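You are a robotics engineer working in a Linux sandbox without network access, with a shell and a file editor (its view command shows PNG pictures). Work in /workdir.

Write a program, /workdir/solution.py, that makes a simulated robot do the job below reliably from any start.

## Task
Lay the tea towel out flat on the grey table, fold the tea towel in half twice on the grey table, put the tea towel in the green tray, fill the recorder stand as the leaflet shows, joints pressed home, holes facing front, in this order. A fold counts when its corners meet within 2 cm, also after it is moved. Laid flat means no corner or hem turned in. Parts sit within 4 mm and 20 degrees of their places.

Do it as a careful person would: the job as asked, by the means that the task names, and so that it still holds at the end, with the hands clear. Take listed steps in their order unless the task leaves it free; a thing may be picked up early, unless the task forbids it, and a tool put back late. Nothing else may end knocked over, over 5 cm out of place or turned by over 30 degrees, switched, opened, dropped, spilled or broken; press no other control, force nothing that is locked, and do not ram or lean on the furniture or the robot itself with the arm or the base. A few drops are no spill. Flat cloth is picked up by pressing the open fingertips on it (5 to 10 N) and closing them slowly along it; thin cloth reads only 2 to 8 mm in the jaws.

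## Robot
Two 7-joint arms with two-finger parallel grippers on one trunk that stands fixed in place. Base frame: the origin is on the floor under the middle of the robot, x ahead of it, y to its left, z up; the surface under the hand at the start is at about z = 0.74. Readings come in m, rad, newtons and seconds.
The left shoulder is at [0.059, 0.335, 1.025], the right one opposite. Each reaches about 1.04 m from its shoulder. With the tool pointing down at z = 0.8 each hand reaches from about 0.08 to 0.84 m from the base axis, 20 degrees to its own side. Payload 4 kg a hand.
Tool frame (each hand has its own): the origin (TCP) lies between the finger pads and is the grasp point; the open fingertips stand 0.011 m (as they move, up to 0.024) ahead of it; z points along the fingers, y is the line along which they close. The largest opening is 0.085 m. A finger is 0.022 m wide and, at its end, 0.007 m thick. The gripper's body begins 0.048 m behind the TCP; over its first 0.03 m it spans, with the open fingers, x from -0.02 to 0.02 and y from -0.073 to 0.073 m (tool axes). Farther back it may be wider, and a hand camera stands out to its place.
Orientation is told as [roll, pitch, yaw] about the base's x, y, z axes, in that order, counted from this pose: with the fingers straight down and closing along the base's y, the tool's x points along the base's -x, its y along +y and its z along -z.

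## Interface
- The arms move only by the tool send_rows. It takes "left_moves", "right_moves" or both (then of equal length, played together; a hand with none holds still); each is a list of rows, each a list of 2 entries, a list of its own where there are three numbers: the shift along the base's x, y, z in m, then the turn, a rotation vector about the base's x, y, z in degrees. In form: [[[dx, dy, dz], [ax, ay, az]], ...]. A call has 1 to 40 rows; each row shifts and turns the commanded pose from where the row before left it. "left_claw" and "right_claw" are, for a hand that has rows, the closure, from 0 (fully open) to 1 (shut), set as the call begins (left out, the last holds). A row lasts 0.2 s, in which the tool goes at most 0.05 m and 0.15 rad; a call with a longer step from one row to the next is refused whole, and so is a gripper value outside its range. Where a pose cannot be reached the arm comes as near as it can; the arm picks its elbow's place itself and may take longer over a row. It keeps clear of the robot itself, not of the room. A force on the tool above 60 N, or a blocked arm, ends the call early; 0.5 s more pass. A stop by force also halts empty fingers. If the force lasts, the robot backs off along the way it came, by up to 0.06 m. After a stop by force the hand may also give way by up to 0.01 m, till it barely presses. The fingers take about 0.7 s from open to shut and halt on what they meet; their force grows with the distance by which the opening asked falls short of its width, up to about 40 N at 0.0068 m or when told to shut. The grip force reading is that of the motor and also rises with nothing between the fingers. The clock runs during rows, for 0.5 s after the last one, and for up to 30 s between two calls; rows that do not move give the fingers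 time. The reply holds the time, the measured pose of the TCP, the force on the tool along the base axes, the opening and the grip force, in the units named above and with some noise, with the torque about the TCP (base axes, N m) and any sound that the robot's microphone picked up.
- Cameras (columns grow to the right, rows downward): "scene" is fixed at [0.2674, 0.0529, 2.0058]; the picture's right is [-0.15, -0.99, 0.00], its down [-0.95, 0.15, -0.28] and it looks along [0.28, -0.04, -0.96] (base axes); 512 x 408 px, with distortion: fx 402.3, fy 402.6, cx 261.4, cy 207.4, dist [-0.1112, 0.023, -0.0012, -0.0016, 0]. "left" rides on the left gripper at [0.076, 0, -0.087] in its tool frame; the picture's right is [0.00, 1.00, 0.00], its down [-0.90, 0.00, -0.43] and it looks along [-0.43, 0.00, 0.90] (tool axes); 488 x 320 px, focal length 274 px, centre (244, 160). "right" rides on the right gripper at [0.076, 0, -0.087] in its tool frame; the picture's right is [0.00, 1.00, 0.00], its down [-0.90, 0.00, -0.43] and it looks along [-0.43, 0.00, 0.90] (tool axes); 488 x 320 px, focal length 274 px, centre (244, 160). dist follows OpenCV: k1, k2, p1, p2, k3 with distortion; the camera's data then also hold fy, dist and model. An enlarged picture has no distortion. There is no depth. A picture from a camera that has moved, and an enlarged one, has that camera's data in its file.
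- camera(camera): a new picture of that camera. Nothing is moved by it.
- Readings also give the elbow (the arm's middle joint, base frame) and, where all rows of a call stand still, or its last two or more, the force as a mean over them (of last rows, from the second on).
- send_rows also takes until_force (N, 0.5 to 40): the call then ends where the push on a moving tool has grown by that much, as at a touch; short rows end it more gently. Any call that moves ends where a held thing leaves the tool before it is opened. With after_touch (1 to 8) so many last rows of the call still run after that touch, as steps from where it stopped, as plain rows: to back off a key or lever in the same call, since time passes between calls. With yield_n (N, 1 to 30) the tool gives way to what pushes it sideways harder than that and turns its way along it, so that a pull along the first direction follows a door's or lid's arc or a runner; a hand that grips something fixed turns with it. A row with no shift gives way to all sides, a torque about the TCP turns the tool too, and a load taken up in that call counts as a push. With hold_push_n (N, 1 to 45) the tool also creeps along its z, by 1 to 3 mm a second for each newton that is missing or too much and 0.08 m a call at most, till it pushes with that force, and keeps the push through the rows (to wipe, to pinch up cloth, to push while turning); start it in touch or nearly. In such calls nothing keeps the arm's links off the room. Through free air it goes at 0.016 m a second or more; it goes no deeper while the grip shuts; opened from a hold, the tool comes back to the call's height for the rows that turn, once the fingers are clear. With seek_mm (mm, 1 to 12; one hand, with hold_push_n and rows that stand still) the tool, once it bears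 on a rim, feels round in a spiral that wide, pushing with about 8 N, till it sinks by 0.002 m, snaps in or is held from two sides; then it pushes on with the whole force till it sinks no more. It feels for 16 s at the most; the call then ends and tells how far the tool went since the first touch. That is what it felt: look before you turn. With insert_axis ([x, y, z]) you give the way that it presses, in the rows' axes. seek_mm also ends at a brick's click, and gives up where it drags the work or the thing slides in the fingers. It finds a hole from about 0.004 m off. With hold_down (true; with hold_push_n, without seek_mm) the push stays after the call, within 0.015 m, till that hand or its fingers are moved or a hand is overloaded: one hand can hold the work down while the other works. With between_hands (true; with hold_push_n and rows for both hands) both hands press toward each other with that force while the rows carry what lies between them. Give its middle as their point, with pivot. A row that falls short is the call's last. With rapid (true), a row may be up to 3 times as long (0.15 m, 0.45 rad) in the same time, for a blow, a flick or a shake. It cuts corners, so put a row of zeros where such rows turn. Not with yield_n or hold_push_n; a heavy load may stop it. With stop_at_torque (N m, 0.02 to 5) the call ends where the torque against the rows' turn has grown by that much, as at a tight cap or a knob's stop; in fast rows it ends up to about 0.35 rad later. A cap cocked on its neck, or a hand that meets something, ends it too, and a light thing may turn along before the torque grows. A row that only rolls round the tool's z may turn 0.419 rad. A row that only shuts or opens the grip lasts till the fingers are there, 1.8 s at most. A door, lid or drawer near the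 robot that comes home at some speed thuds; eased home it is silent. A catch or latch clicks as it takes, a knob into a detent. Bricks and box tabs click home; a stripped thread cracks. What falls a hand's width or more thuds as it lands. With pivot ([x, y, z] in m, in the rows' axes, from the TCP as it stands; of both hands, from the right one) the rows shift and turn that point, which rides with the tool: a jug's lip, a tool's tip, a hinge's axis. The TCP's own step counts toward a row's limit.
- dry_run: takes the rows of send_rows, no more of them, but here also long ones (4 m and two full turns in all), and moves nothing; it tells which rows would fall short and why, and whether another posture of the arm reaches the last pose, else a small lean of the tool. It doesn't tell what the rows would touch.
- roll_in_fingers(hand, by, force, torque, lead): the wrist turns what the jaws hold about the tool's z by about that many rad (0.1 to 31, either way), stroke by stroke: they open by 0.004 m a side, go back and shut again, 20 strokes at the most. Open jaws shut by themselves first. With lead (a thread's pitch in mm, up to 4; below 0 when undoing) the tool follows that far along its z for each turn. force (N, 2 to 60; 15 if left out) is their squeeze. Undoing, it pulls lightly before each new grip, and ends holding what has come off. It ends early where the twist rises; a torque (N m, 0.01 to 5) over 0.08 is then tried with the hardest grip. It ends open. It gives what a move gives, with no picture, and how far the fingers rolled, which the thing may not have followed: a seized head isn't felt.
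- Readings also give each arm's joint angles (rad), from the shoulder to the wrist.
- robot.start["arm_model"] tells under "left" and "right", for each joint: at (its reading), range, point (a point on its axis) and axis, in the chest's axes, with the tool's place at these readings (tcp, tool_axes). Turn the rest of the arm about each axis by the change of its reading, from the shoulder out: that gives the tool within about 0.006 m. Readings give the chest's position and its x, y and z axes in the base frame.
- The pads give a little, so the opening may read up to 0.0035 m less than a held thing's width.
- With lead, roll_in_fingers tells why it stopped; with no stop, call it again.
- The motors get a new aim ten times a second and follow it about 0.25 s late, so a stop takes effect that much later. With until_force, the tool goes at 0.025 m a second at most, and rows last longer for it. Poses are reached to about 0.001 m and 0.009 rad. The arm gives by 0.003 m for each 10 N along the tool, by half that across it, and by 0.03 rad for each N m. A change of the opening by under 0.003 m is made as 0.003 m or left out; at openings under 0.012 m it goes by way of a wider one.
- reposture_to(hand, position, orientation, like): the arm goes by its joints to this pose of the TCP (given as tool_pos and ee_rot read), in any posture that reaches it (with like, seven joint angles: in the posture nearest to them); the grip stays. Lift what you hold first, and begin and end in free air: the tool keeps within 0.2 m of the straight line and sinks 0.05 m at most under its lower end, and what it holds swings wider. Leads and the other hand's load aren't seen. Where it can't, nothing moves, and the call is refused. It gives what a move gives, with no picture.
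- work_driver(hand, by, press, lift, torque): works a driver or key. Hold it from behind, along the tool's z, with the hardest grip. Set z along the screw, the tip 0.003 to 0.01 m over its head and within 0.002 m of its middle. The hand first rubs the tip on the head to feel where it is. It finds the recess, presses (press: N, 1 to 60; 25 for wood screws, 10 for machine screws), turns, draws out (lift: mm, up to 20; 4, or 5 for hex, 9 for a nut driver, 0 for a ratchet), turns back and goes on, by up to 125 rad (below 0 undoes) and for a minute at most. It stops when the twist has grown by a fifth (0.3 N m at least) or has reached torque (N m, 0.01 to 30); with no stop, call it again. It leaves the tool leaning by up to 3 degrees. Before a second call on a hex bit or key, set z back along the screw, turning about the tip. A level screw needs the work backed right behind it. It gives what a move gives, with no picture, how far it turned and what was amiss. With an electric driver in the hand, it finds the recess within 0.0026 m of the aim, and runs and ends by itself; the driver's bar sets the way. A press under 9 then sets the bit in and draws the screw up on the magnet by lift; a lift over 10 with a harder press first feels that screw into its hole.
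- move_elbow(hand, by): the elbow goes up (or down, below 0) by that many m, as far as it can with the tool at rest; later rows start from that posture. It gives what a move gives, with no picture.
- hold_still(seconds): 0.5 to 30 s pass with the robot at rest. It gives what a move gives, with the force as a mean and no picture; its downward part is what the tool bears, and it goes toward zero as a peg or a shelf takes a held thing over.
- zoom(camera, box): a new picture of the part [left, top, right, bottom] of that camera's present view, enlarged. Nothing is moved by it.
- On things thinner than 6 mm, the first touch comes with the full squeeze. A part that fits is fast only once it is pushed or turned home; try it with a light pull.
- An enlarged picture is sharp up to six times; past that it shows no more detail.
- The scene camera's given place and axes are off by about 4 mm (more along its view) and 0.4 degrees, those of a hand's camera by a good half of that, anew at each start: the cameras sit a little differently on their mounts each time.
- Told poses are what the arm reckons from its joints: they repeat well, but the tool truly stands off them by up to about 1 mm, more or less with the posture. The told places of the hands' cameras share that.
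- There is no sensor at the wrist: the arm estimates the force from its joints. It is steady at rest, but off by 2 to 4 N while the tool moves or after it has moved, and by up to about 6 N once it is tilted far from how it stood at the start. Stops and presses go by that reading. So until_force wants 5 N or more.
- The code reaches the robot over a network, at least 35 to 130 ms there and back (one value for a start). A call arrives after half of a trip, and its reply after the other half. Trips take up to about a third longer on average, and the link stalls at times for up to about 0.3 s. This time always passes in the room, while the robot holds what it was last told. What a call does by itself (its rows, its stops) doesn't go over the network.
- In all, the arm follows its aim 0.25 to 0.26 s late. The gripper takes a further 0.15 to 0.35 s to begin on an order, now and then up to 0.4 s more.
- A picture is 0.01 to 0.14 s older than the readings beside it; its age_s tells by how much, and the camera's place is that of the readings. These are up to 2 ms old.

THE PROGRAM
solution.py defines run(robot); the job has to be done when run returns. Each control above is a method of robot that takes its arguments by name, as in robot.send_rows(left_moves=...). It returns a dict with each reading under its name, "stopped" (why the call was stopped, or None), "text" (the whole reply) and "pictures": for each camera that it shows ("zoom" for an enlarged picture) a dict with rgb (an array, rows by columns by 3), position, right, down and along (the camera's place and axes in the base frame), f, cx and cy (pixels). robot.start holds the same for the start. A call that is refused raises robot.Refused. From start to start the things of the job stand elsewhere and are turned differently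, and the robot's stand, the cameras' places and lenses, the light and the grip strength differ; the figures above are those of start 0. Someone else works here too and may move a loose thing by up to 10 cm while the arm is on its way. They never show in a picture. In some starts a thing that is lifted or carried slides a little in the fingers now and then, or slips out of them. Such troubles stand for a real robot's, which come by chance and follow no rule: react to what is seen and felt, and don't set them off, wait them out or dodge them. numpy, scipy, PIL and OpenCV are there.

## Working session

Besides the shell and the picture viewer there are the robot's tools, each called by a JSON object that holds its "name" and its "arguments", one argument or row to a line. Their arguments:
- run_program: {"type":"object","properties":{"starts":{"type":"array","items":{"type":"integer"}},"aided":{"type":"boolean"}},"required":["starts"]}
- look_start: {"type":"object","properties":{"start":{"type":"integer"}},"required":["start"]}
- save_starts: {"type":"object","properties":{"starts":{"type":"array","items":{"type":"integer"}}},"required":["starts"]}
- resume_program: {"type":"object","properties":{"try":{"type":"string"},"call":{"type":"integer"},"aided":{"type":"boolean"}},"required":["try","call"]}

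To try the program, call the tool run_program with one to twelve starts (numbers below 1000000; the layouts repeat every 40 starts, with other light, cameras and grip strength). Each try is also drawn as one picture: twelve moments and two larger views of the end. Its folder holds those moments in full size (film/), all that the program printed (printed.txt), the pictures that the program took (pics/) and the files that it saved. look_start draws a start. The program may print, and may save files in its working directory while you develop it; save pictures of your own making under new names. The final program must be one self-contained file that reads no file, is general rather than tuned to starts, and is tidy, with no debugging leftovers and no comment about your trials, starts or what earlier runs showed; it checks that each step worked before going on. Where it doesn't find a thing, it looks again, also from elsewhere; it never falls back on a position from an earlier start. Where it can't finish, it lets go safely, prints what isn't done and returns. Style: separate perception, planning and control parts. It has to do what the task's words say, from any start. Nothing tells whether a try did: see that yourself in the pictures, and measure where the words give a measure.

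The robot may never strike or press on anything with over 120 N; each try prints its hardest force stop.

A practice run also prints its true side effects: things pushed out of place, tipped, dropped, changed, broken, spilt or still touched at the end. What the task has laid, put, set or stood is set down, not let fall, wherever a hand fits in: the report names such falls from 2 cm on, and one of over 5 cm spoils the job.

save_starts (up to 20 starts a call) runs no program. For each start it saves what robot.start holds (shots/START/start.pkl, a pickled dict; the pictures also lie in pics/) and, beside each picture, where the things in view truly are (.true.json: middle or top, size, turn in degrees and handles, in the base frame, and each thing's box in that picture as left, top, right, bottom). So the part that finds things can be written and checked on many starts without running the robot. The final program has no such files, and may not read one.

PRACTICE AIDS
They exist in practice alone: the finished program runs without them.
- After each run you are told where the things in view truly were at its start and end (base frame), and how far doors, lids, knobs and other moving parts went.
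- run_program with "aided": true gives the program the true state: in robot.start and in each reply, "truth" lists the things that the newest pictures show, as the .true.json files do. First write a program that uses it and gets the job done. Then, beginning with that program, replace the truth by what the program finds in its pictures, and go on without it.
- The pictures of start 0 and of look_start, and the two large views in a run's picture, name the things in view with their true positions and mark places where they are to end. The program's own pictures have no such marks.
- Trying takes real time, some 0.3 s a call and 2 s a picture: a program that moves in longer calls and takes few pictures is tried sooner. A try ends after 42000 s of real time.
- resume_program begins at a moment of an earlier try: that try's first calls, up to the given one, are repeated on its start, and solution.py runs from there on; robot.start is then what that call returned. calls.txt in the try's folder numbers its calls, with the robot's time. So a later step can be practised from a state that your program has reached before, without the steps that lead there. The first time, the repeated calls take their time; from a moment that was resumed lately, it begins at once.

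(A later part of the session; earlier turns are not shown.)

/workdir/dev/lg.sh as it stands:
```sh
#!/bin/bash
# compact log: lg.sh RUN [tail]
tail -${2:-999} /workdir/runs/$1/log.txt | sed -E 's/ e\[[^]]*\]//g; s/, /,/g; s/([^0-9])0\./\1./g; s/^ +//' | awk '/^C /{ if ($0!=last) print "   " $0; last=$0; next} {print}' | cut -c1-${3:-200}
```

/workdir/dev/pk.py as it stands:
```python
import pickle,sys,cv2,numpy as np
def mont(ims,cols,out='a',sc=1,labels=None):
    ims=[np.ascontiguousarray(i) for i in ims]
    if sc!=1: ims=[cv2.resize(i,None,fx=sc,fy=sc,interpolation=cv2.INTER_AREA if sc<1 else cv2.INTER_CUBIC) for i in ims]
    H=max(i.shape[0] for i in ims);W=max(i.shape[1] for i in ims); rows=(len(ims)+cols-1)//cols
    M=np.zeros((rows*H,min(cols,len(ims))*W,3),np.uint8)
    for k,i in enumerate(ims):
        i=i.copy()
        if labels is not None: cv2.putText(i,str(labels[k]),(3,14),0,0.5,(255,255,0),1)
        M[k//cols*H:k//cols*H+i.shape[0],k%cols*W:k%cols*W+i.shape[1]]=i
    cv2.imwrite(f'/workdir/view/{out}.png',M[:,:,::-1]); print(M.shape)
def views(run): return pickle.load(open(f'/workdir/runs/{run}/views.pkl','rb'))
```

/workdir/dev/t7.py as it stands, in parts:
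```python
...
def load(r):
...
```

```bash
cd /workdir && cat src/70_arms.py src/75_survey.py src/99_run.py; cat dev/t21.py dev/xr.py dev/x3.py dev/b.sh
```

```text
# ============================================================================
# Control
# ============================================================================

STILL = [[0, 0, 0], [0, 0, 0]]


class Arms:
    """Moves the hands through poses and takes their pictures."""

    def __init__(self, robot):
        self.robot, self.now = robot, robot.start
        self.mount = {hand: np.zeros(6) for hand in HANDS}
        self.grey = {hand: None for hand in HANDS}
        self.samples = {hand: [] for hand in HANDS}
        self.chains = {hand: Chain(robot.start['arm_model'][hand], robot.start['chest position']) for hand in HANDS}
        self.walls = room_blocks(Frame(np.array([1.0, 0.12]), 0))
        self.heard = ''
        self.calls = 0  # DBG

    def pose(self, hand):
        axes = Rotation.from_euler('xyz', self.now[hand + '_ee_rot']).as_matrix() @ DOWN_AXES
        pose = Pose.of(self.now[hand + '_tool_pos'], axes)
        roll = np.degrees(self.now[hand + '_joint angles'][6])
        return Pose.of(pose.p, axes, middle_yaw(hand, pose) - SIDE[hand] * roll)

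    def gap(self, hand):
        return self.now[hand + '_finger_gap']

    def force(self, hand):
        return np.array(self.now[hand + '_ft_force'])

    def rows(self, legs, step):
        """Rows that take the hands together through legs, each a dict of poses by hand."""
        at = {hand: self.pose(hand) for hand in legs[0]}
        rows = {hand: [] for hand in at}
        for leg in legs:
            count = int(max(max(length(leg[h].p - at[h].p) / step, at[h].turn_to(leg[h]) / 8) for h in at)) + 1
            for hand in at:
                way = [at[hand].toward(leg[hand], t) for t in np.linspace(0, 1, count + 1)]
                rows[hand] += [[(b.p - a.p).tolist(), Rotation.from_matrix(b.axes @ a.axes.T).as_rotvec(degrees=True).tolist()]
                               for a, b in zip(way, way[1:])]
            at = leg
        return rows

    def send(self, rows, opening=None, **options):
        for first in range(0, len(next(iter(rows.values()))), 40):
            moves = {hand + '_moves': own[first:first + 40] for hand, own in rows.items()}
            claws = {hand + '_claw': float(np.clip(1 - opening / WIDEST, 0, 1)) for hand in rows if opening is not None}
            self.now = self.robot.send_rows(**moves, **claws, **options)
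            self.heard += str(self.now.get('heard') or '')
            self.calls += 1; self.truth = {**getattr(self, 'truth', {}), **{t['name']: t for t in self.now.get('truth') or []}}  # DBG
            log(f"   #{self.calls} t{self.now['time_s']:.0f}", *[f"{h[0]}{self.pose(h)} F{self.now[h + '_ft_force']} g{self.gap(h)} e{np.round(self.now[h + '_elbow'], 2).tolist()}" for h in rows], *options.values(), self.now.get('heard', ''), (self.now['stopped'] or '').split(':')[-1][:50], *[l for l in self.now['text'].splitlines() if 'leant' in l or 'first touch' in l])  # DBG
            if getattr(self, 'watch', 0): log('      C', *[(np.array(t['own_corners']) * 1000 - [0, 0, 740]).round().astype(int).tolist() + [t['top_z']] for t in self.now.get('truth') or [] if t['name'] == 'tea towel'])  # DBG
            if self.now['stopped']:
                break
        return self.now['stopped']

    def move(self, *legs, step=0.045, rest=0, **options):
        """Moves through the legs; returns why the move was stopped, if it was."""
        return self.send({hand: rows + [STILL] * rest for hand, rows in self.rows(legs, step).items()}, **options)

    def arrived(self, leg, within=0.006):
        return all(length(self.pose(hand).p - pose.p) < within and self.pose(hand).turn_to(pose) < 600 * within
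                   for hand, pose in leg.items())

    def go(self, *legs, step=0.045, **options):
        """A move through free air that has to arrive; an elbow that swings aside is raised on the way."""
        rows, raised = self.rows(legs, step), False
        while any(rows.values()):
            safe = {hand: self.chains[hand].safe_rows(self.now[hand + '_joint angles'], own, self.walls)
                    for hand, own in rows.items()}
            hand = min(safe, key=safe.get)
            count = max(safe[hand], raised)
            if count and self.send({hand: own[:count] for hand, own in rows.items()}, **options):
                raise Trouble(self.now['stopped'])
            rows = {hand: own[count:] for hand, own in rows.items()}
            if rows[hand]:
                self.raise_elbow(hand)
                raised = True
        if not self.arrived(legs[-1]):
            if not self.arrived(legs[-1], 0.03) or self.move(legs[-1], step=step) or not self.arrived(legs[-1]):
                log('SHORT', legs[-1], [l for l in self.now['text'].splitlines() if 'short' in l])  # DBG
                raise Trouble('a hand did not get where it was sent')

    def raise_elbow(self, hand):
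        pose = dict(position=self.now[hand + '_tool_pos'], orientation=self.now[hand + '_ee_rot'])
        with contextlib.suppress(self.robot.Refused):
            for angles in self.chains[hand].untwisting(self.now[hand + '_joint angles']):
                self.calls += 1; t0 = self.now['time_s']; q0 = self.now[hand + '_joint angles']  # DBG
                self.now = self.robot.reposture_to(hand=hand, like=angles.tolist(), **pose)
                log('   elbow', hand, q0[2], angles[2], np.abs(angles - self.now[hand + '_joint angles']).max(), 'dev', length(self.chains[hand].joints((angles + q0) / 2)[0][7] - self.chains[hand].joints(angles)[0][7]), self.now['time_s'] - t0)  # DBG

    def stay(self, hands, rows=1, **options):
        return self.send({hand: [STILL] * rows for hand in hands}, **options)

    def tune(self, hand, pictures):
        """Learns from these pictures and earlier ones how a camera sits and how it shows grey."""
        self.samples[hand] = self.samples[hand][:5] + pictures
        self.mount[hand] = mount_error(self.samples[hand])
        self.grey[hand] = table_grey(self.samples[hand][:5])

    def tuned(self, hand, data):
        return Picture(data, self.mount[hand], self.grey[hand])

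    def picture(self, hand):
        reply = self.robot.camera(camera=hand)
        self.keep(hand, reply)  # DBG
        return self.tuned(hand, reply['pictures'][hand])

    def close_up(self, hand, target, size):
        """An enlarged picture that shows at least `size` about the target."""
        seen = (self.pose(hand).local(target) - CAMERA_IN_TOOL) @ turned([0, -1, 0], CAMERA_TILT)
        half = PICTURE_SIZE / 2 * np.clip(FOCAL * size / seen[2] / PICTURE_SIZE[1], 1 / 6, 1)
        middle = np.clip(PICTURE_SIZE / 2 + FOCAL * np.array([seen[1], -seen[0]]) / seen[2], half, PICTURE_SIZE - half)
        reply = self.robot.zoom(camera=hand, box=[round(value) for value in (*(middle - half), *(middle + half))])
        self.keep(hand, reply)  # DBG
        return self.tuned(hand, reply['pictures']['zoom'])

    def keep(self, hand, reply):  # DBG
        self.calls += 1; self.truth = {**getattr(self, 'truth', {}), **{t['name']: t for t in reply.get('truth') or []}}  # DBG
        KEEP.append(dict(next(iter(reply['pictures'].values())), hand=hand, call=self.calls, truth=self.truth, mount=self.mount.get(hand), grey=self.grey.get(hand), poses={h: (self.pose(h).p, self.pose(h).yaw, self.pose(h).lean, self.gap(h)) for h in HANDS}))  # DBG


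SURVEY_VIEWS = [((0.6, 0.33), 80, 20, 0.48), ((0.6, 0.1), 280, 25, 0.5), ((0.68, 0.28), 180, 0, 0.5),
                ((0.45, 0.28), 180, 0, 0.5)]
SECOND_VIEWS = [((0.62, 0.4), 180, 0, 0.58), ((0.7, 0.16), 180, -8, 0.56), ((0.42, 0.2), 180, 0, 0.58)]
REST = {hand: Pose([0.45, 0.4 * SIDE[hand], 1.13], 180 + 90 * SIDE[hand]) for hand in HANDS}


def look_round(arms, views):
    """Pictures by both hands; each view is given for the left hand, and the right one mirrors it."""
    pictures = {hand: [] for hand in HANDS}
    for (x, y), yaw, tilt, distance in views:
        arms.go({hand: eye([x, y * SIDE[hand], TABLE_Z], 180 + (yaw - 180) * SIDE[hand], tilt, distance) for hand in HANDS})
        for hand in HANDS:
            pictures[hand].append(arms.picture(hand))
    return pictures


def survey(arms):
    """Tunes the hand cameras and finds the table and the large things on it."""
    for hand in HANDS:
        arms.raise_elbow(hand)
    arms.go({hand: arms.pose(hand).at_z(1.1) for hand in HANDS}, opening=WIDEST)
    pictures = []
    for hand, own in look_round(arms, SURVEY_VIEWS).items():
        arms.tune(hand, own + [Picture(arms.robot.start['pictures'][hand])])
        pictures += [arms.tuned(hand, picture.data) for picture in own]
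    for again in (True, False):
        table = find_table(pictures)
        things = [table and find(pictures, table) for find in (find_tray, find_leaflet, find_stand, find_board)]
        log('survey', table, things)  # DBG
        if None not in things:
            arms.walls = room_blocks(table)
            return Scene(table, *things)
        if again:
            pictures = sum(look_round(arms, SECOND_VIEWS).values(), [])
    raise Trouble('the table, tray, leaflet, stand or board was not found')


class Worker:
    """What the two jobs share: getting a hand about the table and looking at things."""

    def __init__(self, arms, scene):
        self.arms, self.scene = arms, scene

    def obstacles(self, hand, but=None):
        return self.scene.obstacles(but) + [OtherHand(self.arms.pose(OTHER[hand]))]

    def travel(self, hand, goal, balls=None, but=None, **options):
        balls = hand_balls(WIDEST) if balls is None else balls
        way = route(hand, self.arms.pose(hand), goal, balls, self.obstacles(hand, but))
        if way is None:
            raise Trouble('there is no clear way for the hand')
        self.arms.go(*({hand: pose} for pose in way), **options)

    def look(self, hand, target, yaw, tilt, distance, size=None, screens=()):
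        """A picture of the target by an empty hand, enlarged to a thing's size if that is given."""
        pose = viewpoint(hand, target, yaw, tilt, distance, self.obstacles(hand), screens)
        if pose is None:
            return None
        self.travel(hand, pose, opening=WIDEST)
        return self.arms.picture(hand) if size is None else self.arms.close_up(hand, target, size)



def park(arms, scene):
    """Takes the empty hands up and away from the work."""
    worker = Worker(arms, scene)
    for hand in HANDS:
        with contextlib.suppress(Trouble):
            worker.travel(hand, REST[hand])


def run(robot):
    arms, undone = Arms(robot), []
    try:
        scene = survey(arms)
        pickle.dump((arms.mount, arms.grey, [(f.origin, f.angle) for f in (scene.table, scene.tray, scene.leaflet, scene.stand, scene.board)]), open('state.pkl', 'wb')); arms.watch = 1  # DBG
        for job in (TowelJob, RecorderJob):
            undone += job(arms, scene).run()
            park(arms, scene)
            log('NOTE', undone, 'CALLS', arms.calls); arms.watch = 0  # DBG
    except Trouble as trouble:
        undone.append(f'the job was not begun ({trouble})')
    finally: pickle.dump(KEEP, open('views.pkl', 'wb'))  # DBG
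    for line in undone:
        print('Not done:', line)
from t19 import *
import sol
class A: truth={}
class J(TowelJob):
    def lay_out(s,g,f):
        legs=laying(g,f,s.lane); print('     lay',[x.pose for x in g.values()],'w',round(length(g['left'].place-g['right'].place),3),'room',[round(1000*room_between(l,0)) for l in legs],[round(1000*min(room_for(h,p,0,s.scene.obstacles()) for h,p in l.items())) for l in legs])
    def drag(s,legs,o=1): print('     drag',legs and [[(h[0],s.lane.local(p.p).round(2).tolist(),round(p.yaw)) for h,p in l.items()] for l in (legs[0],legs[-1])])
for a in sys.argv[1:]:
    run,*ls=a.split(':')
    for (c,sc,lane,tw,C),last in zip(states(run),ls):
        if last=='-': continue
        j=J(A,sc); print(run,c,end=' ')
        try: j.work_on(tw,best_hem(tw,lane,1),last)
        except Trouble as e: print(e)


def resumed(robot,run=None):
    import glob
    run=sorted(glob.glob('/workdir/runs/*_'+os.path.basename(os.getcwd()).split('_')[1]+'/state.pkl'))[-1]
    arms=Arms(robot); arms.mount,arms.grey,fr=pickle.load(open(run,'rb'))
    scene=Scene(*[Frame(*f) for f in fr]); arms.walls=room_blocks(scene.table); job=TowelJob(arms,scene); job.home=scene.tray; scene.tray=Frame(scene.table.world([-.155,.4725]),scene.table.angle) if int(run.split("/")[3][:3])<77 else tray_berth(scene.table)
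    return arms,job
def run(robot):
    try: test(robot)
    except Exception:
        import traceback; log(traceback.format_exc())
    finally: pickle.dump(KEEP,open('views.pkl','wb'))


def run(robot):
    try:
        arms=Arms(robot); scene=survey(arms)
        pickle.dump((arms.mount,arms.grey,[(f.origin,f.angle) for f in (scene.table,scene.tray,scene.leaflet,scene.stand,scene.board)]),open('state.pkl','wb'))
        job=TowelJob(arms,scene); log('lane',job.lane); TowelJob.fold_into_tray.__defaults__=(1,)
        arms.watch=1; log('NOTE',job.run())
    except Exception:
        import traceback; log(traceback.format_exc())
    finally: pickle.dump(KEEP,open('views.pkl','wb'))
#!/bin/bash
cd /workdir; cat dev/xr.py dev/$1.py > /tmp/x.py; python dev/build.py dev /tmp/x.py; python -m py_compile solution.py
```

```bash
cd /workdir && grep -n -E "NOTE|TRUE|SEE" runs/089_start17/log.txt | tail -24 | cut -c1-260; echo; grep -n -E "NOTE|TRUE|SEE" runs/078_start9/log.txt | cut -c1-260; cat dev/cg.sh; (cd dev; python t21.py 073_start9::straightened 089_start25::straightened)
```

```text
263:TRUE open 0.96 top 0.759 03 12 01 23 02 13 [334, 390, 272, 284, 432, 477]
279:SEE area 0.0974 sides [0.2869, 0.3111, 0.2939, 0.3574] fault 0.0051 skew 0.0271
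280:TRUE open 0.87 top 0.75 03 12 01 23 02 13 [319, 373, 284, 282, 421, 466]
300:SEE area 0.0992 sides [0.2903, 0.3274, 0.2949, 0.3477] fault 0.0038 skew 0.0155
301:TRUE open 0.89 top 0.751 03 12 01 23 02 13 [326, 365, 287, 284, 427, 468]
353:SEE area 0.0972 sides [0.2896, 0.3357, 0.2933, 0.3268] fault 0.0033 skew 0.0075
354:TRUE open 0.87 top 0.753 03 12 01 23 02 13 [336, 339, 287, 291, 444, 446]
380:SEE area 0.1154 sides [0.2926, 0.3918, 0.2946, 0.3902] fault 0.0043 skew 0.0023
381:TRUE open 1.0 top 0.751 03 12 01 23 02 13 [394, 390, 294, 292, 493, 486]
426:NOTE ledge [[271, 1], [-13, 2], [-25, -191], [268, -194]] CALLS 247
427:SEE area 0.0559 sides [0.1948, 0.2837, 0.1934, 0.2934] fault 0.0255 skew 0.0098
428:TRUE open 0.49 top 0.762 03 12 01 23 02 13 [4, 9, 290, 287, 291, 286]
441:NOTE ledge [[258, -1], [-15, -1], [-40, -194], [256, -196]] CALLS 254
442:SEE area 0.0552 sides [0.1947, 0.273, 0.1948, 0.296] fault 0.028 skew 0.0219
443:TRUE open 0.49 top 0.762 03 12 01 23 02 13 [3, 12, 287, 281, 284, 284]
456:NOTE ledge [[246, 0], [-15, -2], [-52, -194], [245, -195]] CALLS 261
457:SEE area 0.054 sides [0.1949, 0.2612, 0.1956, 0.2969] fault 0.0285 skew 0.0323
458:TRUE open 0.49 top 0.762 03 12 01 23 02 13 [3, 13, 281, 275, 278, 278]
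471:NOTE ledge [[234, 3], [-22, -2], [-63, -193], [233, -193]] CALLS 268
472:SEE area 0.0532 sides [0.1955, 0.2559, 0.1952, 0.296] fault 0.0285 skew 0.0366
473:TRUE open 0.48 top 0.762 03 12 01 23 02 13 [3, 13, 277, 271, 274, 274]
502:SEE area 0.0274 sides [0.1914, 0.1648, 0.2008, 0.1106] fault 0.0151 skew 0.0154
503:TRUE open 0.24 top 0.775 03 12 01 23 02 13 [4, 6, 36, 48, 43, 41]
525:NOTE ['the towel does not lie folded in the tray (the corners do not meet)']

3:SEE area 0.113 sides [0.2885, 0.3888, 0.2927, 0.3852] fault 0.0063 skew 0.0004
4:TRUE open 0.98 top 0.752 03 12 01 23 02 13 [394, 382, 289, 289, 482, 485]
89:SEE area 0.0282 sides [0.1962, 0.1426, 0.1965, 0.1417] fault 0.0036 skew 0.0018
90:TRUE open 0.26 top 0.76 03 12 01 23 02 13 [3, 2, 2, 4, 2, 3]
106:SEE area 0.0284 sides [0.1413, 0.1955, 0.1436, 0.1988] fault 0.0042 skew 0.0042
107:TRUE open 0.25 top 0.756 03 12 01 23 02 13 [4, 2, 3, 8, 4, 7]
148:SEE area 0.0247 sides [0.1373, 0.234, 0.1357, 0.1462] fault 0.0218 skew 0.0038
149:TRUE open 0.21 top 0.787 03 12 01 23 02 13 [15, 5, 18, 34, 22, 29]
#!/bin/bash
# gaps and corners only
R=${1:-$(ls /workdir/runs | tail -1)}; echo $R
bash /workdir/dev/lg.sh $R ${2:-999} 400 | grep -v '^elbow' | sed -E 's/ t[0-9]+ / /; s/[lr]<[^>]*> F\[[^]]*\] //g; s/ +$//' | awk '/^#/{printf "%s ", $0; next} {print}' | cut -c1-260
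073_start9 37 HEM 1  True x 0.3 64 [(-36, 0.72), (124, 0.85)] False off []
     drag [[('l', [0.21, 0.03], 279), ('r', [0.39, -0.05], 190)], [('l', [0.31, 0.13], 176), ('r', [0.31, -0.13], 176)]]
073_start9 48 HEM 1 straightened True x 0.33 -1 [(232, 0.86), (105, 0.56)] True off []
the towel cannot be carried there
089_start25 37 HEM 1  True x 0.38 75 [(-2, 0.41), (152, 0.87)] False off []
     drag [[('l', [0.29, -0.06], 311), ('r', [0.46, -0.11], 211)], [('l', [0.33, 0.13], 186), ('r', [0.33, -0.13], 186)]]
089_start25 50 HEM 1 straightened True x 0.36 -10 [(228, 0.72), (99, 0.45)] True off []
the towel cannot be carried there
```

```bash
cd /workdir && sed -n '/def fold_again/,/def see_folded/p;/def take_corners/,/def slip_out/p' dev/src_ctx11a/80_towel.py | head -90; grep -n "OVERHANG" dev/src_ctx11a/*.py; sed -n '/^def laying/,/^$/p' dev/src_ctx12a/60_cloth.py; sed -n '/^def scooping/,/^def /p' dev/src_ctx11a/60_cloth.py
```

```text
    def fold_again(self):
        """Turns one end of the halved towel over onto the other, holding it at both sides; returns the towel as seen then."""
        sheet = self.turn_half()
        log('HALF', sheet.corners, 'CALLS', self.arms.calls)  # DBG
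        edge = self.scoop(sheet, 0.012)
        tips = {hand: edge.local(self.arms.pose(hand).backed(-finger_reach(0)).p) for hand in HANDS}
        far_left, near_left, _, far_right = edge.local(sheet.corners)[:, 0]
        legs = flipping(edge, tips, {'left': far_left - 0.007 - (tips['left'][0] - near_left),
                                     'right': far_right - 0.005 - CREASE_INSET['right']})
        for i in (0, 2, 4): self.arms.move(*legs[i:i + 2], step=0.015); self.spy(); log(np.degrees(self.arms.now['right_joint angles']).round())  # DBG
        for hand in HANDS: self.peek(hand, .2)  # DBG
        parted = {hand: pose.shifted(-0.006 * SIDE[hand] * pose.axes[:, 1]) for hand, pose in legs[-1].items()}
        self.arms.move(parted, opening=0.016, rest=2)
        self.arms.move({hand: pose.shifted(0.025 * SIDE[hand] * edge.axes[1]) for hand, pose in parted.items()}, step=0.006)
        self.lift_off(HANDS, 0.08)
        self.arms.move({hand: Pose(self.arms.pose(hand).p, 180 + 90 * SIDE[hand]) for hand in HANDS})
        self.place = edge.world([0.2, -0.1])
        return self.see_folded(QUARTER_SIZE)

    def see_folded(self, size):
dev/src_ctx11a/60_cloth.py:11:OVERHANG = 0.02
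dev/src_ctx11a/60_cloth.py:240:        if length(side_pose('left', frame, (-OVERHANG, -0.015, 0)).backed(WRIST_TO_TCP).p - SHOULDER['left']) > 0.275:
dev/src_ctx11a/60_cloth.py:249:    held = (0.013 - OVERHANG, -depth, 0.009)
dev/src_ctx11a/80_towel.py:262:        goal = Frame(self.ledge.world(HALF_SIZE[::-1] * [0.5, -0.5] - [OVERHANG, 0]), self.ledge.angle - 90)
dev/src_ctx11a/80_towel.py:315:        goal = self.ledge.world(QUARTER_SIZE[::-1] * [0.5, -0.5] - [OVERHANG, 0])
def laying(grips, width, facing, lane):
    """Legs that lift tips, `width` apart, until the towel hangs free, and lay it along the lane the way that the hem faces."""
    def pose(hand, x, height):
        place, yaw = lane.world([x, SIDE[hand] * width / 2]), lane.angle + grips[hand].laid_yaw
        return tip_pose(hand, at_height(place, TABLE_Z + height), yaw) if height else pinch_pose(hand, place, yaw + 90, yaw)

def scooping(edge, depth):
    """Poses that lift an overhanging corner on the lower finger, and poses by opening that shut the upper finger on it."""
    under, low = -0.002 - 0.66 * depth, -0.016 - 0.5 * depth
    way = [(-0.02, 0.018, 0.05), (-0.02, 0.018, low), (-0.02, under, low), (-0.02, under, 0.009), (-0.02, -depth, 0.009)]
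    held = (0.013 - OVERHANG, -depth, 0.009)
    return ([side_pose('left', edge, point, opening=SCOOP_OPENING) for point in way + [held]],
            {opening: side_pose('left', edge, held, opening=opening) for opening in (0.038, 0.022, 0.01, 0)})


def turning(half, goal, holder, obstacles):
```

```bash
cd /workdir && sed -n '395,503p' runs/089_start17/log.txt | grep -v elbow | cut -c1-230 | sed -E 's/ e\[[^]]*\]//g' | head -90; python - <<'E'
import pickle
K=pickle.load(open('/workdir/runs/089_start17/views.pkl','rb'))
print([(k['call'],k['hand']) for k in K if k['call']>215])
E
```

```text
      C [[500, 213, 1], [460, -79, 7], [817, -133, 1], [852, 157, 11], 0.758]
   #230 t514 l<[0.6714, 0.1634, 0.7656] y262 l1@4> F[2.8, 1.3, 5.9] g0.0103 r<[0.6371, -0.0903, 0.7663] y262 l0@4> F[2.3, 0.5, 5.2] g0.0108  
      C [[500, 213, 1], [460, -79, 7], [816, -132, 1], [850, 158, 11], 0.758]
   #231 t520 l<[0.6706, 0.1639, 0.7656] y263 l0@22> F[1.3, 1.0, 6.4] g0.0029 r<[0.6367, -0.0906, 0.7661] y263 l1@11> F[2.0, 0.7, 5.8] g0.0029  
      C [[499, 211, 1], [461, -81, 7], [813, -133, 1], [850, 158, 11], 0.758]
   #234 t522 l<[0.6692, 0.1639, 0.7795] y262 l0@29> F[1.2, 0.2, -0.8] g0.0029 r<[0.6344, -0.0919, 0.7807] y262 l0@-8> F[1.8, 0.6, 0.5] g0.0029  
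      C [[498, 211, 1], [459, -80, 7], [811, -133, 1], [848, 157, 11], 0.772]
   #235 t527 l<[0.4286, 0.1878, 0.9674] y263 l0@128> F[1.9, 0.4, -0.6] g0.0029 r<[0.398, -0.0655, 0.9687] y263 l0@128> F[0.1, -0.1, -0.3] g0.0029  
      C [[432, 211, 25], [387, -78, 24], [394, -86, 23], [437, 200, 22], 0.96]
   #236 t528 l<[0.4287, 0.1878, 0.9673] y263 l0@146> F[2.2, 0.4, -0.6] g0.0029 r<[0.3984, -0.0656, 0.9684] y263 l0@151> F[0.2, -0.2, -0.4] g0.0029  
      C [[443, 209, 25], [397, -79, 23], [404, -87, 22], [448, 199, 23], 0.96]
   #237 t535 l<[0.6707, 0.158, 0.7926] y263 l0@-23> F[0.5, 0.4, -2.1] g0.0029 r<[0.6389, -0.0962, 0.7927] y263 l0@-97> F[1.3, -0.6, -1.1] g0.0029  
      C [[504, 202, 2], [469, -88, 12], [466, -93, 5], [503, 199, 1], 0.784]
   #238 t536 l<[0.6705, 0.1579, 0.7925] y263 l0@-23> F[0.4, 0.4, -1.9] g0.0396  
      C [[504, 202, 2], [469, -88, 12], [466, -93, 5], [503, 199, 1], 0.783]
   #239 t538 l<[0.6698, 0.1579, 0.8532] y263 l0@-23> F[0.5, 1.6, -1.1] g0.0396  
      C [[504, 202, 2], [469, -88, 12], [466, -93, 5], [503, 199, 1], 0.783]
   #240 t539 r<[0.6449, -0.0965, 0.7716] y263 l0@-97> F[0.6, -0.8, -0.8] g0.0029  
      C [[504, 202, 2], [469, -88, 12], [467, -93, 4], [503, 199, 1], 0.762]
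   #241 t540 l<[0.5949, 0.1486, 0.8291] y263 l0@83> F[0.5, 0.3, -0.9] g0.0656  
      C [[504, 202, 2], [469, -88, 12], [467, -93, 4], [503, 199, 1], 0.762]
   #242 t542 l<[0.5954, 0.1489, 0.7615] y263 l0@128> F[0.4, -0.2, -0.7] g0.0656  
      C [[504, 202, 2], [469, -88, 12], [467, -93, 4], [503, 199, 1], 0.762]
   #243 t543 l<[0.5965, 0.1488, 0.759] y263 l0@-7> F[-0.5, 1.3, 8.3] g0.0664 8  
      C [[505, 202, 2], [469, -88, 12], [467, -93, 5], [504, 199, 1], 0.762]
   #244 t550 l<[0.6703, 0.1092, 0.759] y173 l0@38> F[0.1, 1.8, 7.2] g0.0664 r<[0.4225, 0.0595, 0.7712] y173 l0@146> F[1.5, -0.9, -0.5] g0.0029  
      C [[722, 201, 1], [433, 235, -9], [433, 234, -19], [719, 203, 1], 0.762]
   #245 t552 l<[0.6673, 0.1087, 0.8136] y173 l0@128> F[0.1, 1.9, -1.7] g0.0656  
      C [[722, 200, 1], [434, 235, -10], [433, 234, -20], [718, 202, 1], 0.762]
   #246 t557 l<[0.5632, 0.1819, 1.0874] y270 l10@91> F[1.0, 0.5, -2.0] g0.0851  
      C [[722, 200, 1], [434, 235, -10], [433, 235, -19], [718, 202, 1], 0.762]
NOTE ledge [[271, 1], [-13, 2], [-25, -191], [268, -194]] CALLS 247
SEE area 0.0559 sides [0.1948, 0.2837, 0.1934, 0.2934] fault 0.0255 skew 0.0098
TRUE open 0.49 top 0.762 03 12 01 23 02 13 [4, 9, 290, 287, 291, 286]
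   #248 t561 l<[0.6729, 0.1108, 0.8276] y173 l0@83> F[0.6, 0.3, -0.7] g0.0664  
      C [[722, 200, 1], [434, 235, -10], [433, 235, -19], [718, 202, 1], 0.762]
   #249 t562 l<[0.6729, 0.1107, 0.7623] y173 l0@128> F[0.5, 0.8, -1.4] g0.0664  
      C [[722, 200, 1], [434, 235, -10], [433, 235, -20], [718, 202, 1], 0.762]
   #250 t563 l<[0.674, 0.1101, 0.7589] y173 l0@15> F[-1.1, 0.6, 7.8] g0.0669 8  
      C [[723, 200, 1], [434, 235, -9], [433, 235, -19], [719, 202, 1], 0.762]
   #251 t565 l<[0.6623, 0.1095, 0.7589] y173 l1@-7> F[2.3, 1.8, 6.5] g0.0669 r<[0.4094, 0.0591, 0.7714] y173 l0@128> F[0.9, 0.2, 0.2] g0.0029  
      C [[712, 199, 2], [426, 234, -17], [428, 234, -28], [708, 201, 1], 0.762]
   #252 t567 l<[0.6589, 0.11, 0.8127] y173 l0@-142> F[0.8, 0.6, -0.5] g0.0664  
      C [[709, 200, 1], [425, 233, -21], [429, 233, -33], [706, 201, 1], 0.762]
   #253 t572 l<[0.5546, 0.1722, 1.0489] y270 l10@90> F[0.1, 1.7, -2.1] g0.0851  
      C [[709, 200, 1], [424, 233, -21], [428, 233, -33], [706, 201, 1], 0.762]
NOTE ledge [[258, -1], [-15, -1], [-40, -194], [256, -196]] CALLS 254
SEE area 0.0552 sides [0.1947, 0.273, 0.1948, 0.296] fault 0.028 skew 0.0219
TRUE open 0.49 top 0.762 03 12 01 23 02 13 [3, 12, 287, 281, 284, 284]
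   #255 t576 l<[0.6631, 0.1099, 0.8288] y173 l0@83> F[0.4, 1.0, -1.3] g0.0664  
      C [[709, 200, 1], [424, 233, -21], [428, 233, -33], [706, 201, 1], 0.762]
   #256 t577 l<[0.662, 0.1087, 0.7616] y173 l0@83> F[0.7, 1.2, -0.3] g0.0664  
      C [[709, 200, 1], [424, 233, -21], [428, 233, -33], [706, 201, 1], 0.762]
   #257 t578 l<[0.6627, 0.1085, 0.7591] y173 l0@15> F[-0.2, 2.3, 7.2] g0.0669 8  
      C [[709, 200, 2], [424, 233, -20], [428, 233, -32], [706, 201, 1], 0.762]
   #258 t580 l<[0.6535, 0.1097, 0.7591] y173 l1@-7> F[3.1, 0.3, 6.1] g0.0669 r<[0.3986, 0.0611, 0.7714] y173 l1@-115> F[1.3, -0.5, 1.5] g0.0029  
      C [[701, 201, 2], [420, 233, -28], [425, 233, -39], [698, 202, 1], 0.762]
   #259 t582 l<[0.6503, 0.1109, 0.8136] y173 l0@-7> F[0.0, 0.7, -0.9] g0.0664  
      C [[697, 202, 1], [419, 231, -33], [424, 231, -44], [694, 203, 1], 0.762]
   #260 t587 l<[0.5462, 0.1732, 1.0479] y270 l10@90> F[0.3, 1.1, -0.9] g0.0851  
      C [[697, 202, 1], [418, 231, -32], [424, 231, -43], [694, 203, 1], 0.762]
NOTE ledge [[246, 0], [-15, -2], [-52, -194], [245, -195]] CALLS 261
SEE area 0.054 sides [0.1949, 0.2612, 0.1956, 0.2969] fault 0.0285 skew 0.0323
TRUE open 0.49 top 0.762 03 12 01 23 02 13 [3, 13, 281, 275, 278, 278]
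   #262 t590 l<[0.6542, 0.1102, 0.829] y173 l0@-7> F[0.2, 0.8, -1.4] g0.0664  
      C [[697, 202, 1], [419, 231, -32], [424, 231, -43], [694, 203, 1], 0.762]
   #263 t592 l<[0.6537, 0.11, 0.7625] y173 l0@-7> F[0.7, 1.3, -0.5] g0.0664  
      C [[697, 202, 1], [418, 231, -32], [424, 231, -43], [694, 203, 1], 0.762]
   #264 t593 l<[0.6539, 0.1095, 0.7589] y173 l0@-7> F[-1.1, 0.2, 8.1] g0.0669 8  
      C [[698, 202, 1], [418, 232, -32], [424, 232, -43], [694, 204, 1], 0.762]
   #265 t595 l<[0.6452, 0.1124, 0.7591] y173 l0@-7> F[2.1, 0.3, 7.2] g0.0669 r<[0.3881, 0.065, 0.7709] y173 l1@-115> F[1.2, -0.2, 1.7] g0.0029  
      C [[689, 204, 2], [414, 233, -39], [419, 233, -50], [686, 206, 1], 0.762]
   #266 t596 l<[0.6424, 0.1132, 0.8133] y173 l0@173> F[0.8, 1.5, -0.8] g0.0664  
      C [[685, 206, 1], [412, 232, -43], [417, 231, -54], [682, 208, 1], 0.762]
   #267 t602 l<[0.5383, 0.1759, 1.0489] y270 l10@90> F[0.5, 1.3, -1.2] g0.0851  
      C [[685, 206, 1], [412, 232, -43], [417, 231, -54], [682, 208, 1], 0.762]
NOTE ledge [[234, 3], [-22, -2], [-63, -193], [233, -193]] CALLS 268
SEE area 0.0532 sides [0.1955, 0.2559, 0.1952, 0.296] fault 0.0285 skew 0.0366
TRUE open 0.48 top 0.762 03 12 01 23 02 13 [3, 13, 277, 271, 274, 274]
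   #269 t607 l<[0.4332, 0.2442, 0.8237] y173 l45@-97> F[3.2, -0.6, 1.0] g0.0605  
      C [[685, 206, 1], [412, 232, -43], [417, 231, -54], [682, 208, 1], 0.762]
   #270 t611 l<[0.4314, 0.2168, 0.75] y173 l45@-97> F[3.2, 0.7, 1.5] g0.0605  
      C [[684, 206, 2], [412, 224, -43], [423, 226, -56], [681, 208, 1], 0.762]
   #272 t613 l<[0.4445, 0.2139, 0.7841] y173 l45@-97> F[2.5, 0.5, 0.0] g0.0605  
      C [[685, 206, 2], [400, 228, -13], [401, 234, -22], [681, 208, 1], 0.762]
   #274 t615 l<[0.4461, 0.2239, 0.7794] y173 l45@-97> F[2.3, -0.7, -0.1] g0.0405  
      C [[683, 207, 2], [401, 230, -16], [401, 233, -27], [680, 208, 1], 0.762]
   #275 t616 l<[0.4467, 0.2315, 0.7735] y173 l45@-97> F[3.3, 0.2, 0.0] g0.0224  
      C [[683, 207, 2], [401, 230, -17], [402, 233, -30], [680, 208, 1], 0.762]
   #276 t617 l<[0.4474, 0.2355, 0.7708] y173 l45@-97> F[2.3, 0.1, 0.7] g0.0103  
[(220, 'left'), (222, 'left'), (232, 'left'), (233, 'right'), (247, 'left'), (254, 'left'), (261, 'left'), (268, 'left'), (271, 'left'), (273, 'left'), (278, 'left'), (280, 'left'), (281, 'right'), (288, 'left'), (291, 'left'), (299, 'left')]
```

```bash
cd /workdir && sed -n '20,90p' runs/078_start9/log.txt | grep -v elbow | cut -c1-200 | sed -E 's/ e\[[^]]*\]//g' | sed -n '14,52p'; cat dev/m.py; cat dev/v.py
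```

```text
   #19 t254 l<[0.5121, 0.2706, 0.8524] y266 l0@64> F[0.8, -0.1, -1.8] g0.0397  
      C [[341, 307, 4], [321, 18, 3], [321, 15, 1], [339, 309, 1], 0.784]
   #20 t256 r<[0.5003, 0.0192, 0.7716] y266 l0@86> F[0.2, -0.2, -0.1] g0.0027  
      C [[341, 307, 4], [322, 18, 3], [321, 15, 1], [339, 309, 1], 0.763]
   #21 t257 l<[0.437, 0.2613, 0.8294] y266 l0@-20> F[0.0, 0.5, 0.2] g0.0655  
      C [[341, 307, 4], [322, 18, 3], [321, 15, 1], [339, 309, 1], 0.763]
   #22 t258 l<[0.4368, 0.262, 0.7614] y266 l0@160> F[1.3, -0.7, 0.2] g0.0655  
      C [[341, 307, 4], [322, 18, 3], [321, 15, 1], [339, 309, 1], 0.763]
   #23 t259 l<[0.4373, 0.2619, 0.759] y266 l0@176> F[-1.1, -0.9, 8.7] g0.0664 8  
      C [[341, 307, 4], [322, 18, 3], [321, 15, 1], [340, 309, 1], 0.763]
   #24 t266 l<[0.5167, 0.1799, 0.7589] y176 l0@41> F[0.5, 1.8, 5.2] g0.0664 r<[0.2719, 0.1175, 0.7717] y176 l0@41> F[1.8, 0.3, -1.1] g0.0027  
      C [[561, 276, 3], [271, 292, -3], [267, 292, -6], [563, 278, 1], 0.763]
   #25 t267 l<[0.5153, 0.1794, 0.8154] y176 l0@86> F[0.5, 0.0, -0.7] g0.0655  
      C [[560, 276, 4], [271, 292, -3], [267, 292, -7], [562, 278, 1], 0.764]
   #26 t272 l<[0.411, 0.2376, 1.0481] y270 l10@90> F[0.0, -1.1, -1.5] g0.0853  
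      C [[560, 276, 4], [271, 292, -3], [267, 292, -7], [562, 278, 1], 0.764]
HALF [[0.5665, 0.2769], [0.2686, 0.296], [0.2592, 0.1032], [0.5495, 0.0838]] CALLS 27
   #28 t278 l<[0.2738, 0.3127, 0.8216] y176 l45@-94> F[0.7, 2.3, -1.7] g0.0504  
      C [[560, 276, 4], [271, 292, -3], [267, 292, -7], [562, 278, 1], 0.764]
   #29 t281 l<[0.271, 0.2827, 0.7519] y176 l45@-94> F[2.4, 1.2, -2.1] g0.0504  
      C [[560, 276, 4], [271, 292, -3], [267, 292, -7], [562, 278, 1], 0.764]
   #31 t284 l<[0.2838, 0.28, 0.7816] y176 l45@-94> F[0.6, 0.5, -1.6] g0.0504  
      C [[560, 276, 4], [284, 281, 31], [286, 283, 28], [562, 278, 1], 0.771]
   #33 t285 l<[0.2842, 0.2874, 0.7784] y176 l45@-94> F[1.3, 0.2, -1.0] g0.0353  
      C [[560, 276, 4], [282, 282, 31], [284, 284, 28], [562, 278, 1], 0.771]
   #34 t286 l<[0.2846, 0.2938, 0.7731] y177 l45@-94> F[1.1, 1.8, -1.7] g0.0204  
      C [[560, 276, 4], [282, 283, 30], [284, 285, 27], [562, 278, 1], 0.77]
   #35 t288 l<[0.286, 0.2974, 0.7706] y176 l45@-94> F[0.9, -1.1, -0.5] g0.0105  
      C [[560, 276, 4], [281, 287, 26], [282, 288, 24], [562, 278, 1], 0.766]
   #36 t289 l<[0.2849, 0.3008, 0.7664] y176 l45@-94> F[2.2, -0.9, -1.1] g0.0027  
      C [[560, 276, 4], [278, 293, 19], [279, 292, 18], [562, 278, 1], 0.764]
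   #38 t293 l<[0.3574, 0.2863, 0.8419] y251 l45@-94> F[1.1, -0.4, -0.9] g0.0027 r<[0.3462, 0.1137, 0.8477] y101 l18@88> F[-1.0, 0.1, -0.4] g0.0027  
      C [[557, 277, 4], [356, 275, 97], [354, 273, 98], [559, 279, 1], 0.841]
[63.0, 35.0, 18.0, 104.0, -40.0, 35.0, -96.0]
   #41 t296 l<[0.4911, 0.2809, 0.8545] y306 l45@-94> F[1.8, 0.8, -1.3] g0.0027 r<[0.4806, 0.098, 0.8585] y46 l32@86> F[0.2, -1.0, -0.2] g0.0027  
      C [[556, 277, 4], [493, 271, 108], [495, 267, 110], [558, 279, 1], 0.854]
[45.0, 41.0, 19.0, 97.0, -63.0, 43.0, -118.0]
   #44 t298 l<[0.5441, 0.2825, 0.7759] y353 l45@-93> F[0.0, 1.2, -0.4] g0.0027 r<[0.5308, 0.0867, 0.777] y-0 l40@86> F[1.1, -0.7, -0.7] g0.0027  
      C [[556, 277, 4], [546, 274, 28], [552, 272, 28], [558, 279, 1], 0.77]
import sys; sys.path.insert(0,'/workdir/dev')
from pk import *
ims=[];labs=[]
for a in sys.argv[3:]:
    r,c=a.split(':'); V=views(r)
    for k in c.split(','):
        v=next(v for v in V if v['call']==int(k)); ims.append(cv2.resize(v['rgb'],(488,320),interpolation=cv2.INTER_AREA)); labs.append(r.split('start')[1]+'#'+k)
mont(ims,int(sys.argv[1]),sc=float(sys.argv[2]),labels=labs)
import sys; sys.path.insert(0,'/workdir/dev')
from pk import *
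V=views(sys.argv[1]); sel=eval(sys.argv[2]) if len(sys.argv)>2 else V
mont([v['rgb'][:320] if v['hand']!='scene' else cv2.resize(v['rgb'],None,fx=320/v['rgb'].shape[0],fy=320/v['rgb'].shape[0],interpolation=cv2.INTER_AREA) for v in [dict(v,rgb=cv2.resize(v['rgb'],(488,320),interpolation=cv2.INTER_AREA)) if v['hand']!='scene' else v for v in sel]],int(sys.argv[3]) if len(sys.argv)>3 else 4,sc=float(sys.argv[4]) if len(sys.argv)>4 else .8,labels=[v['call'] for v in sel])
```

```bash
cd /workdir && python dev/m.py 3 1.0 089_start17:247,271,273 078_start9:27,30,32 && grep -n "^   #" runs/086_start9/log.txt | sed -E 's/ e\[[^]]*\]//g' | cut -c1-150 | grep "l45" | head -12; grep -A1 "l45" runs/086_start9/log.txt | grep " C " | head -8
```

```text
(640, 1464, 3)
52:   #29 t387 l<[0.273, 0.3071, 0.8243] y176 l45@-94> F[2.0, 0.6, -1.2] g0.0552  
54:   #30 t390 l<[0.27, 0.2694, 0.7454] y176 l45@-94> F[2.3, 2.2, -0.7] g0.0552  
56:   #32 t393 l<[0.2827, 0.2622, 0.783] y176 l45@-94> F[1.3, 1.0, -1.6] g0.0552  
58:   #34 t394 l<[0.2838, 0.2708, 0.779] y176 l45@-94> F[1.1, 0.9, -0.5] g0.0384  
60:   #35 t396 l<[0.2841, 0.2772, 0.7749] y176 l45@-94> F[0.8, 1.1, -1.3] g0.0225  
62:   #36 t397 l<[0.2835, 0.2816, 0.7702] y176 l45@-94> F[-0.5, 0.9, -1.3] g0.0101  
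64:   #37 t398 l<[0.2846, 0.2854, 0.7665] y176 l45@-94> F[1.2, 0.9, -1.8] g0.0036  
      C [[277, 289, 0], [274, 288, 2], [275, 288, 4], [276, 291, -4], 0.756]
      C [[277, 289, 0], [274, 288, 2], [275, 288, 4], [276, 291, -4], 0.756]
      C [[300, 277, 27], [302, 271, 39], [304, 271, 42], [298, 277, 24], 0.782]
      C [[300, 278, 27], [301, 272, 40], [302, 271, 43], [298, 279, 24], 0.783]
      C [[299, 278, 28], [301, 271, 39], [302, 270, 41], [297, 278, 25], 0.781]
      C [[298, 282, 23], [297, 279, 32], [300, 279, 33], [296, 280, 20], 0.773]
      C [[308, 283, 18], [296, 285, 27], [300, 284, 28], [297, 284, 12], 0.77]
```

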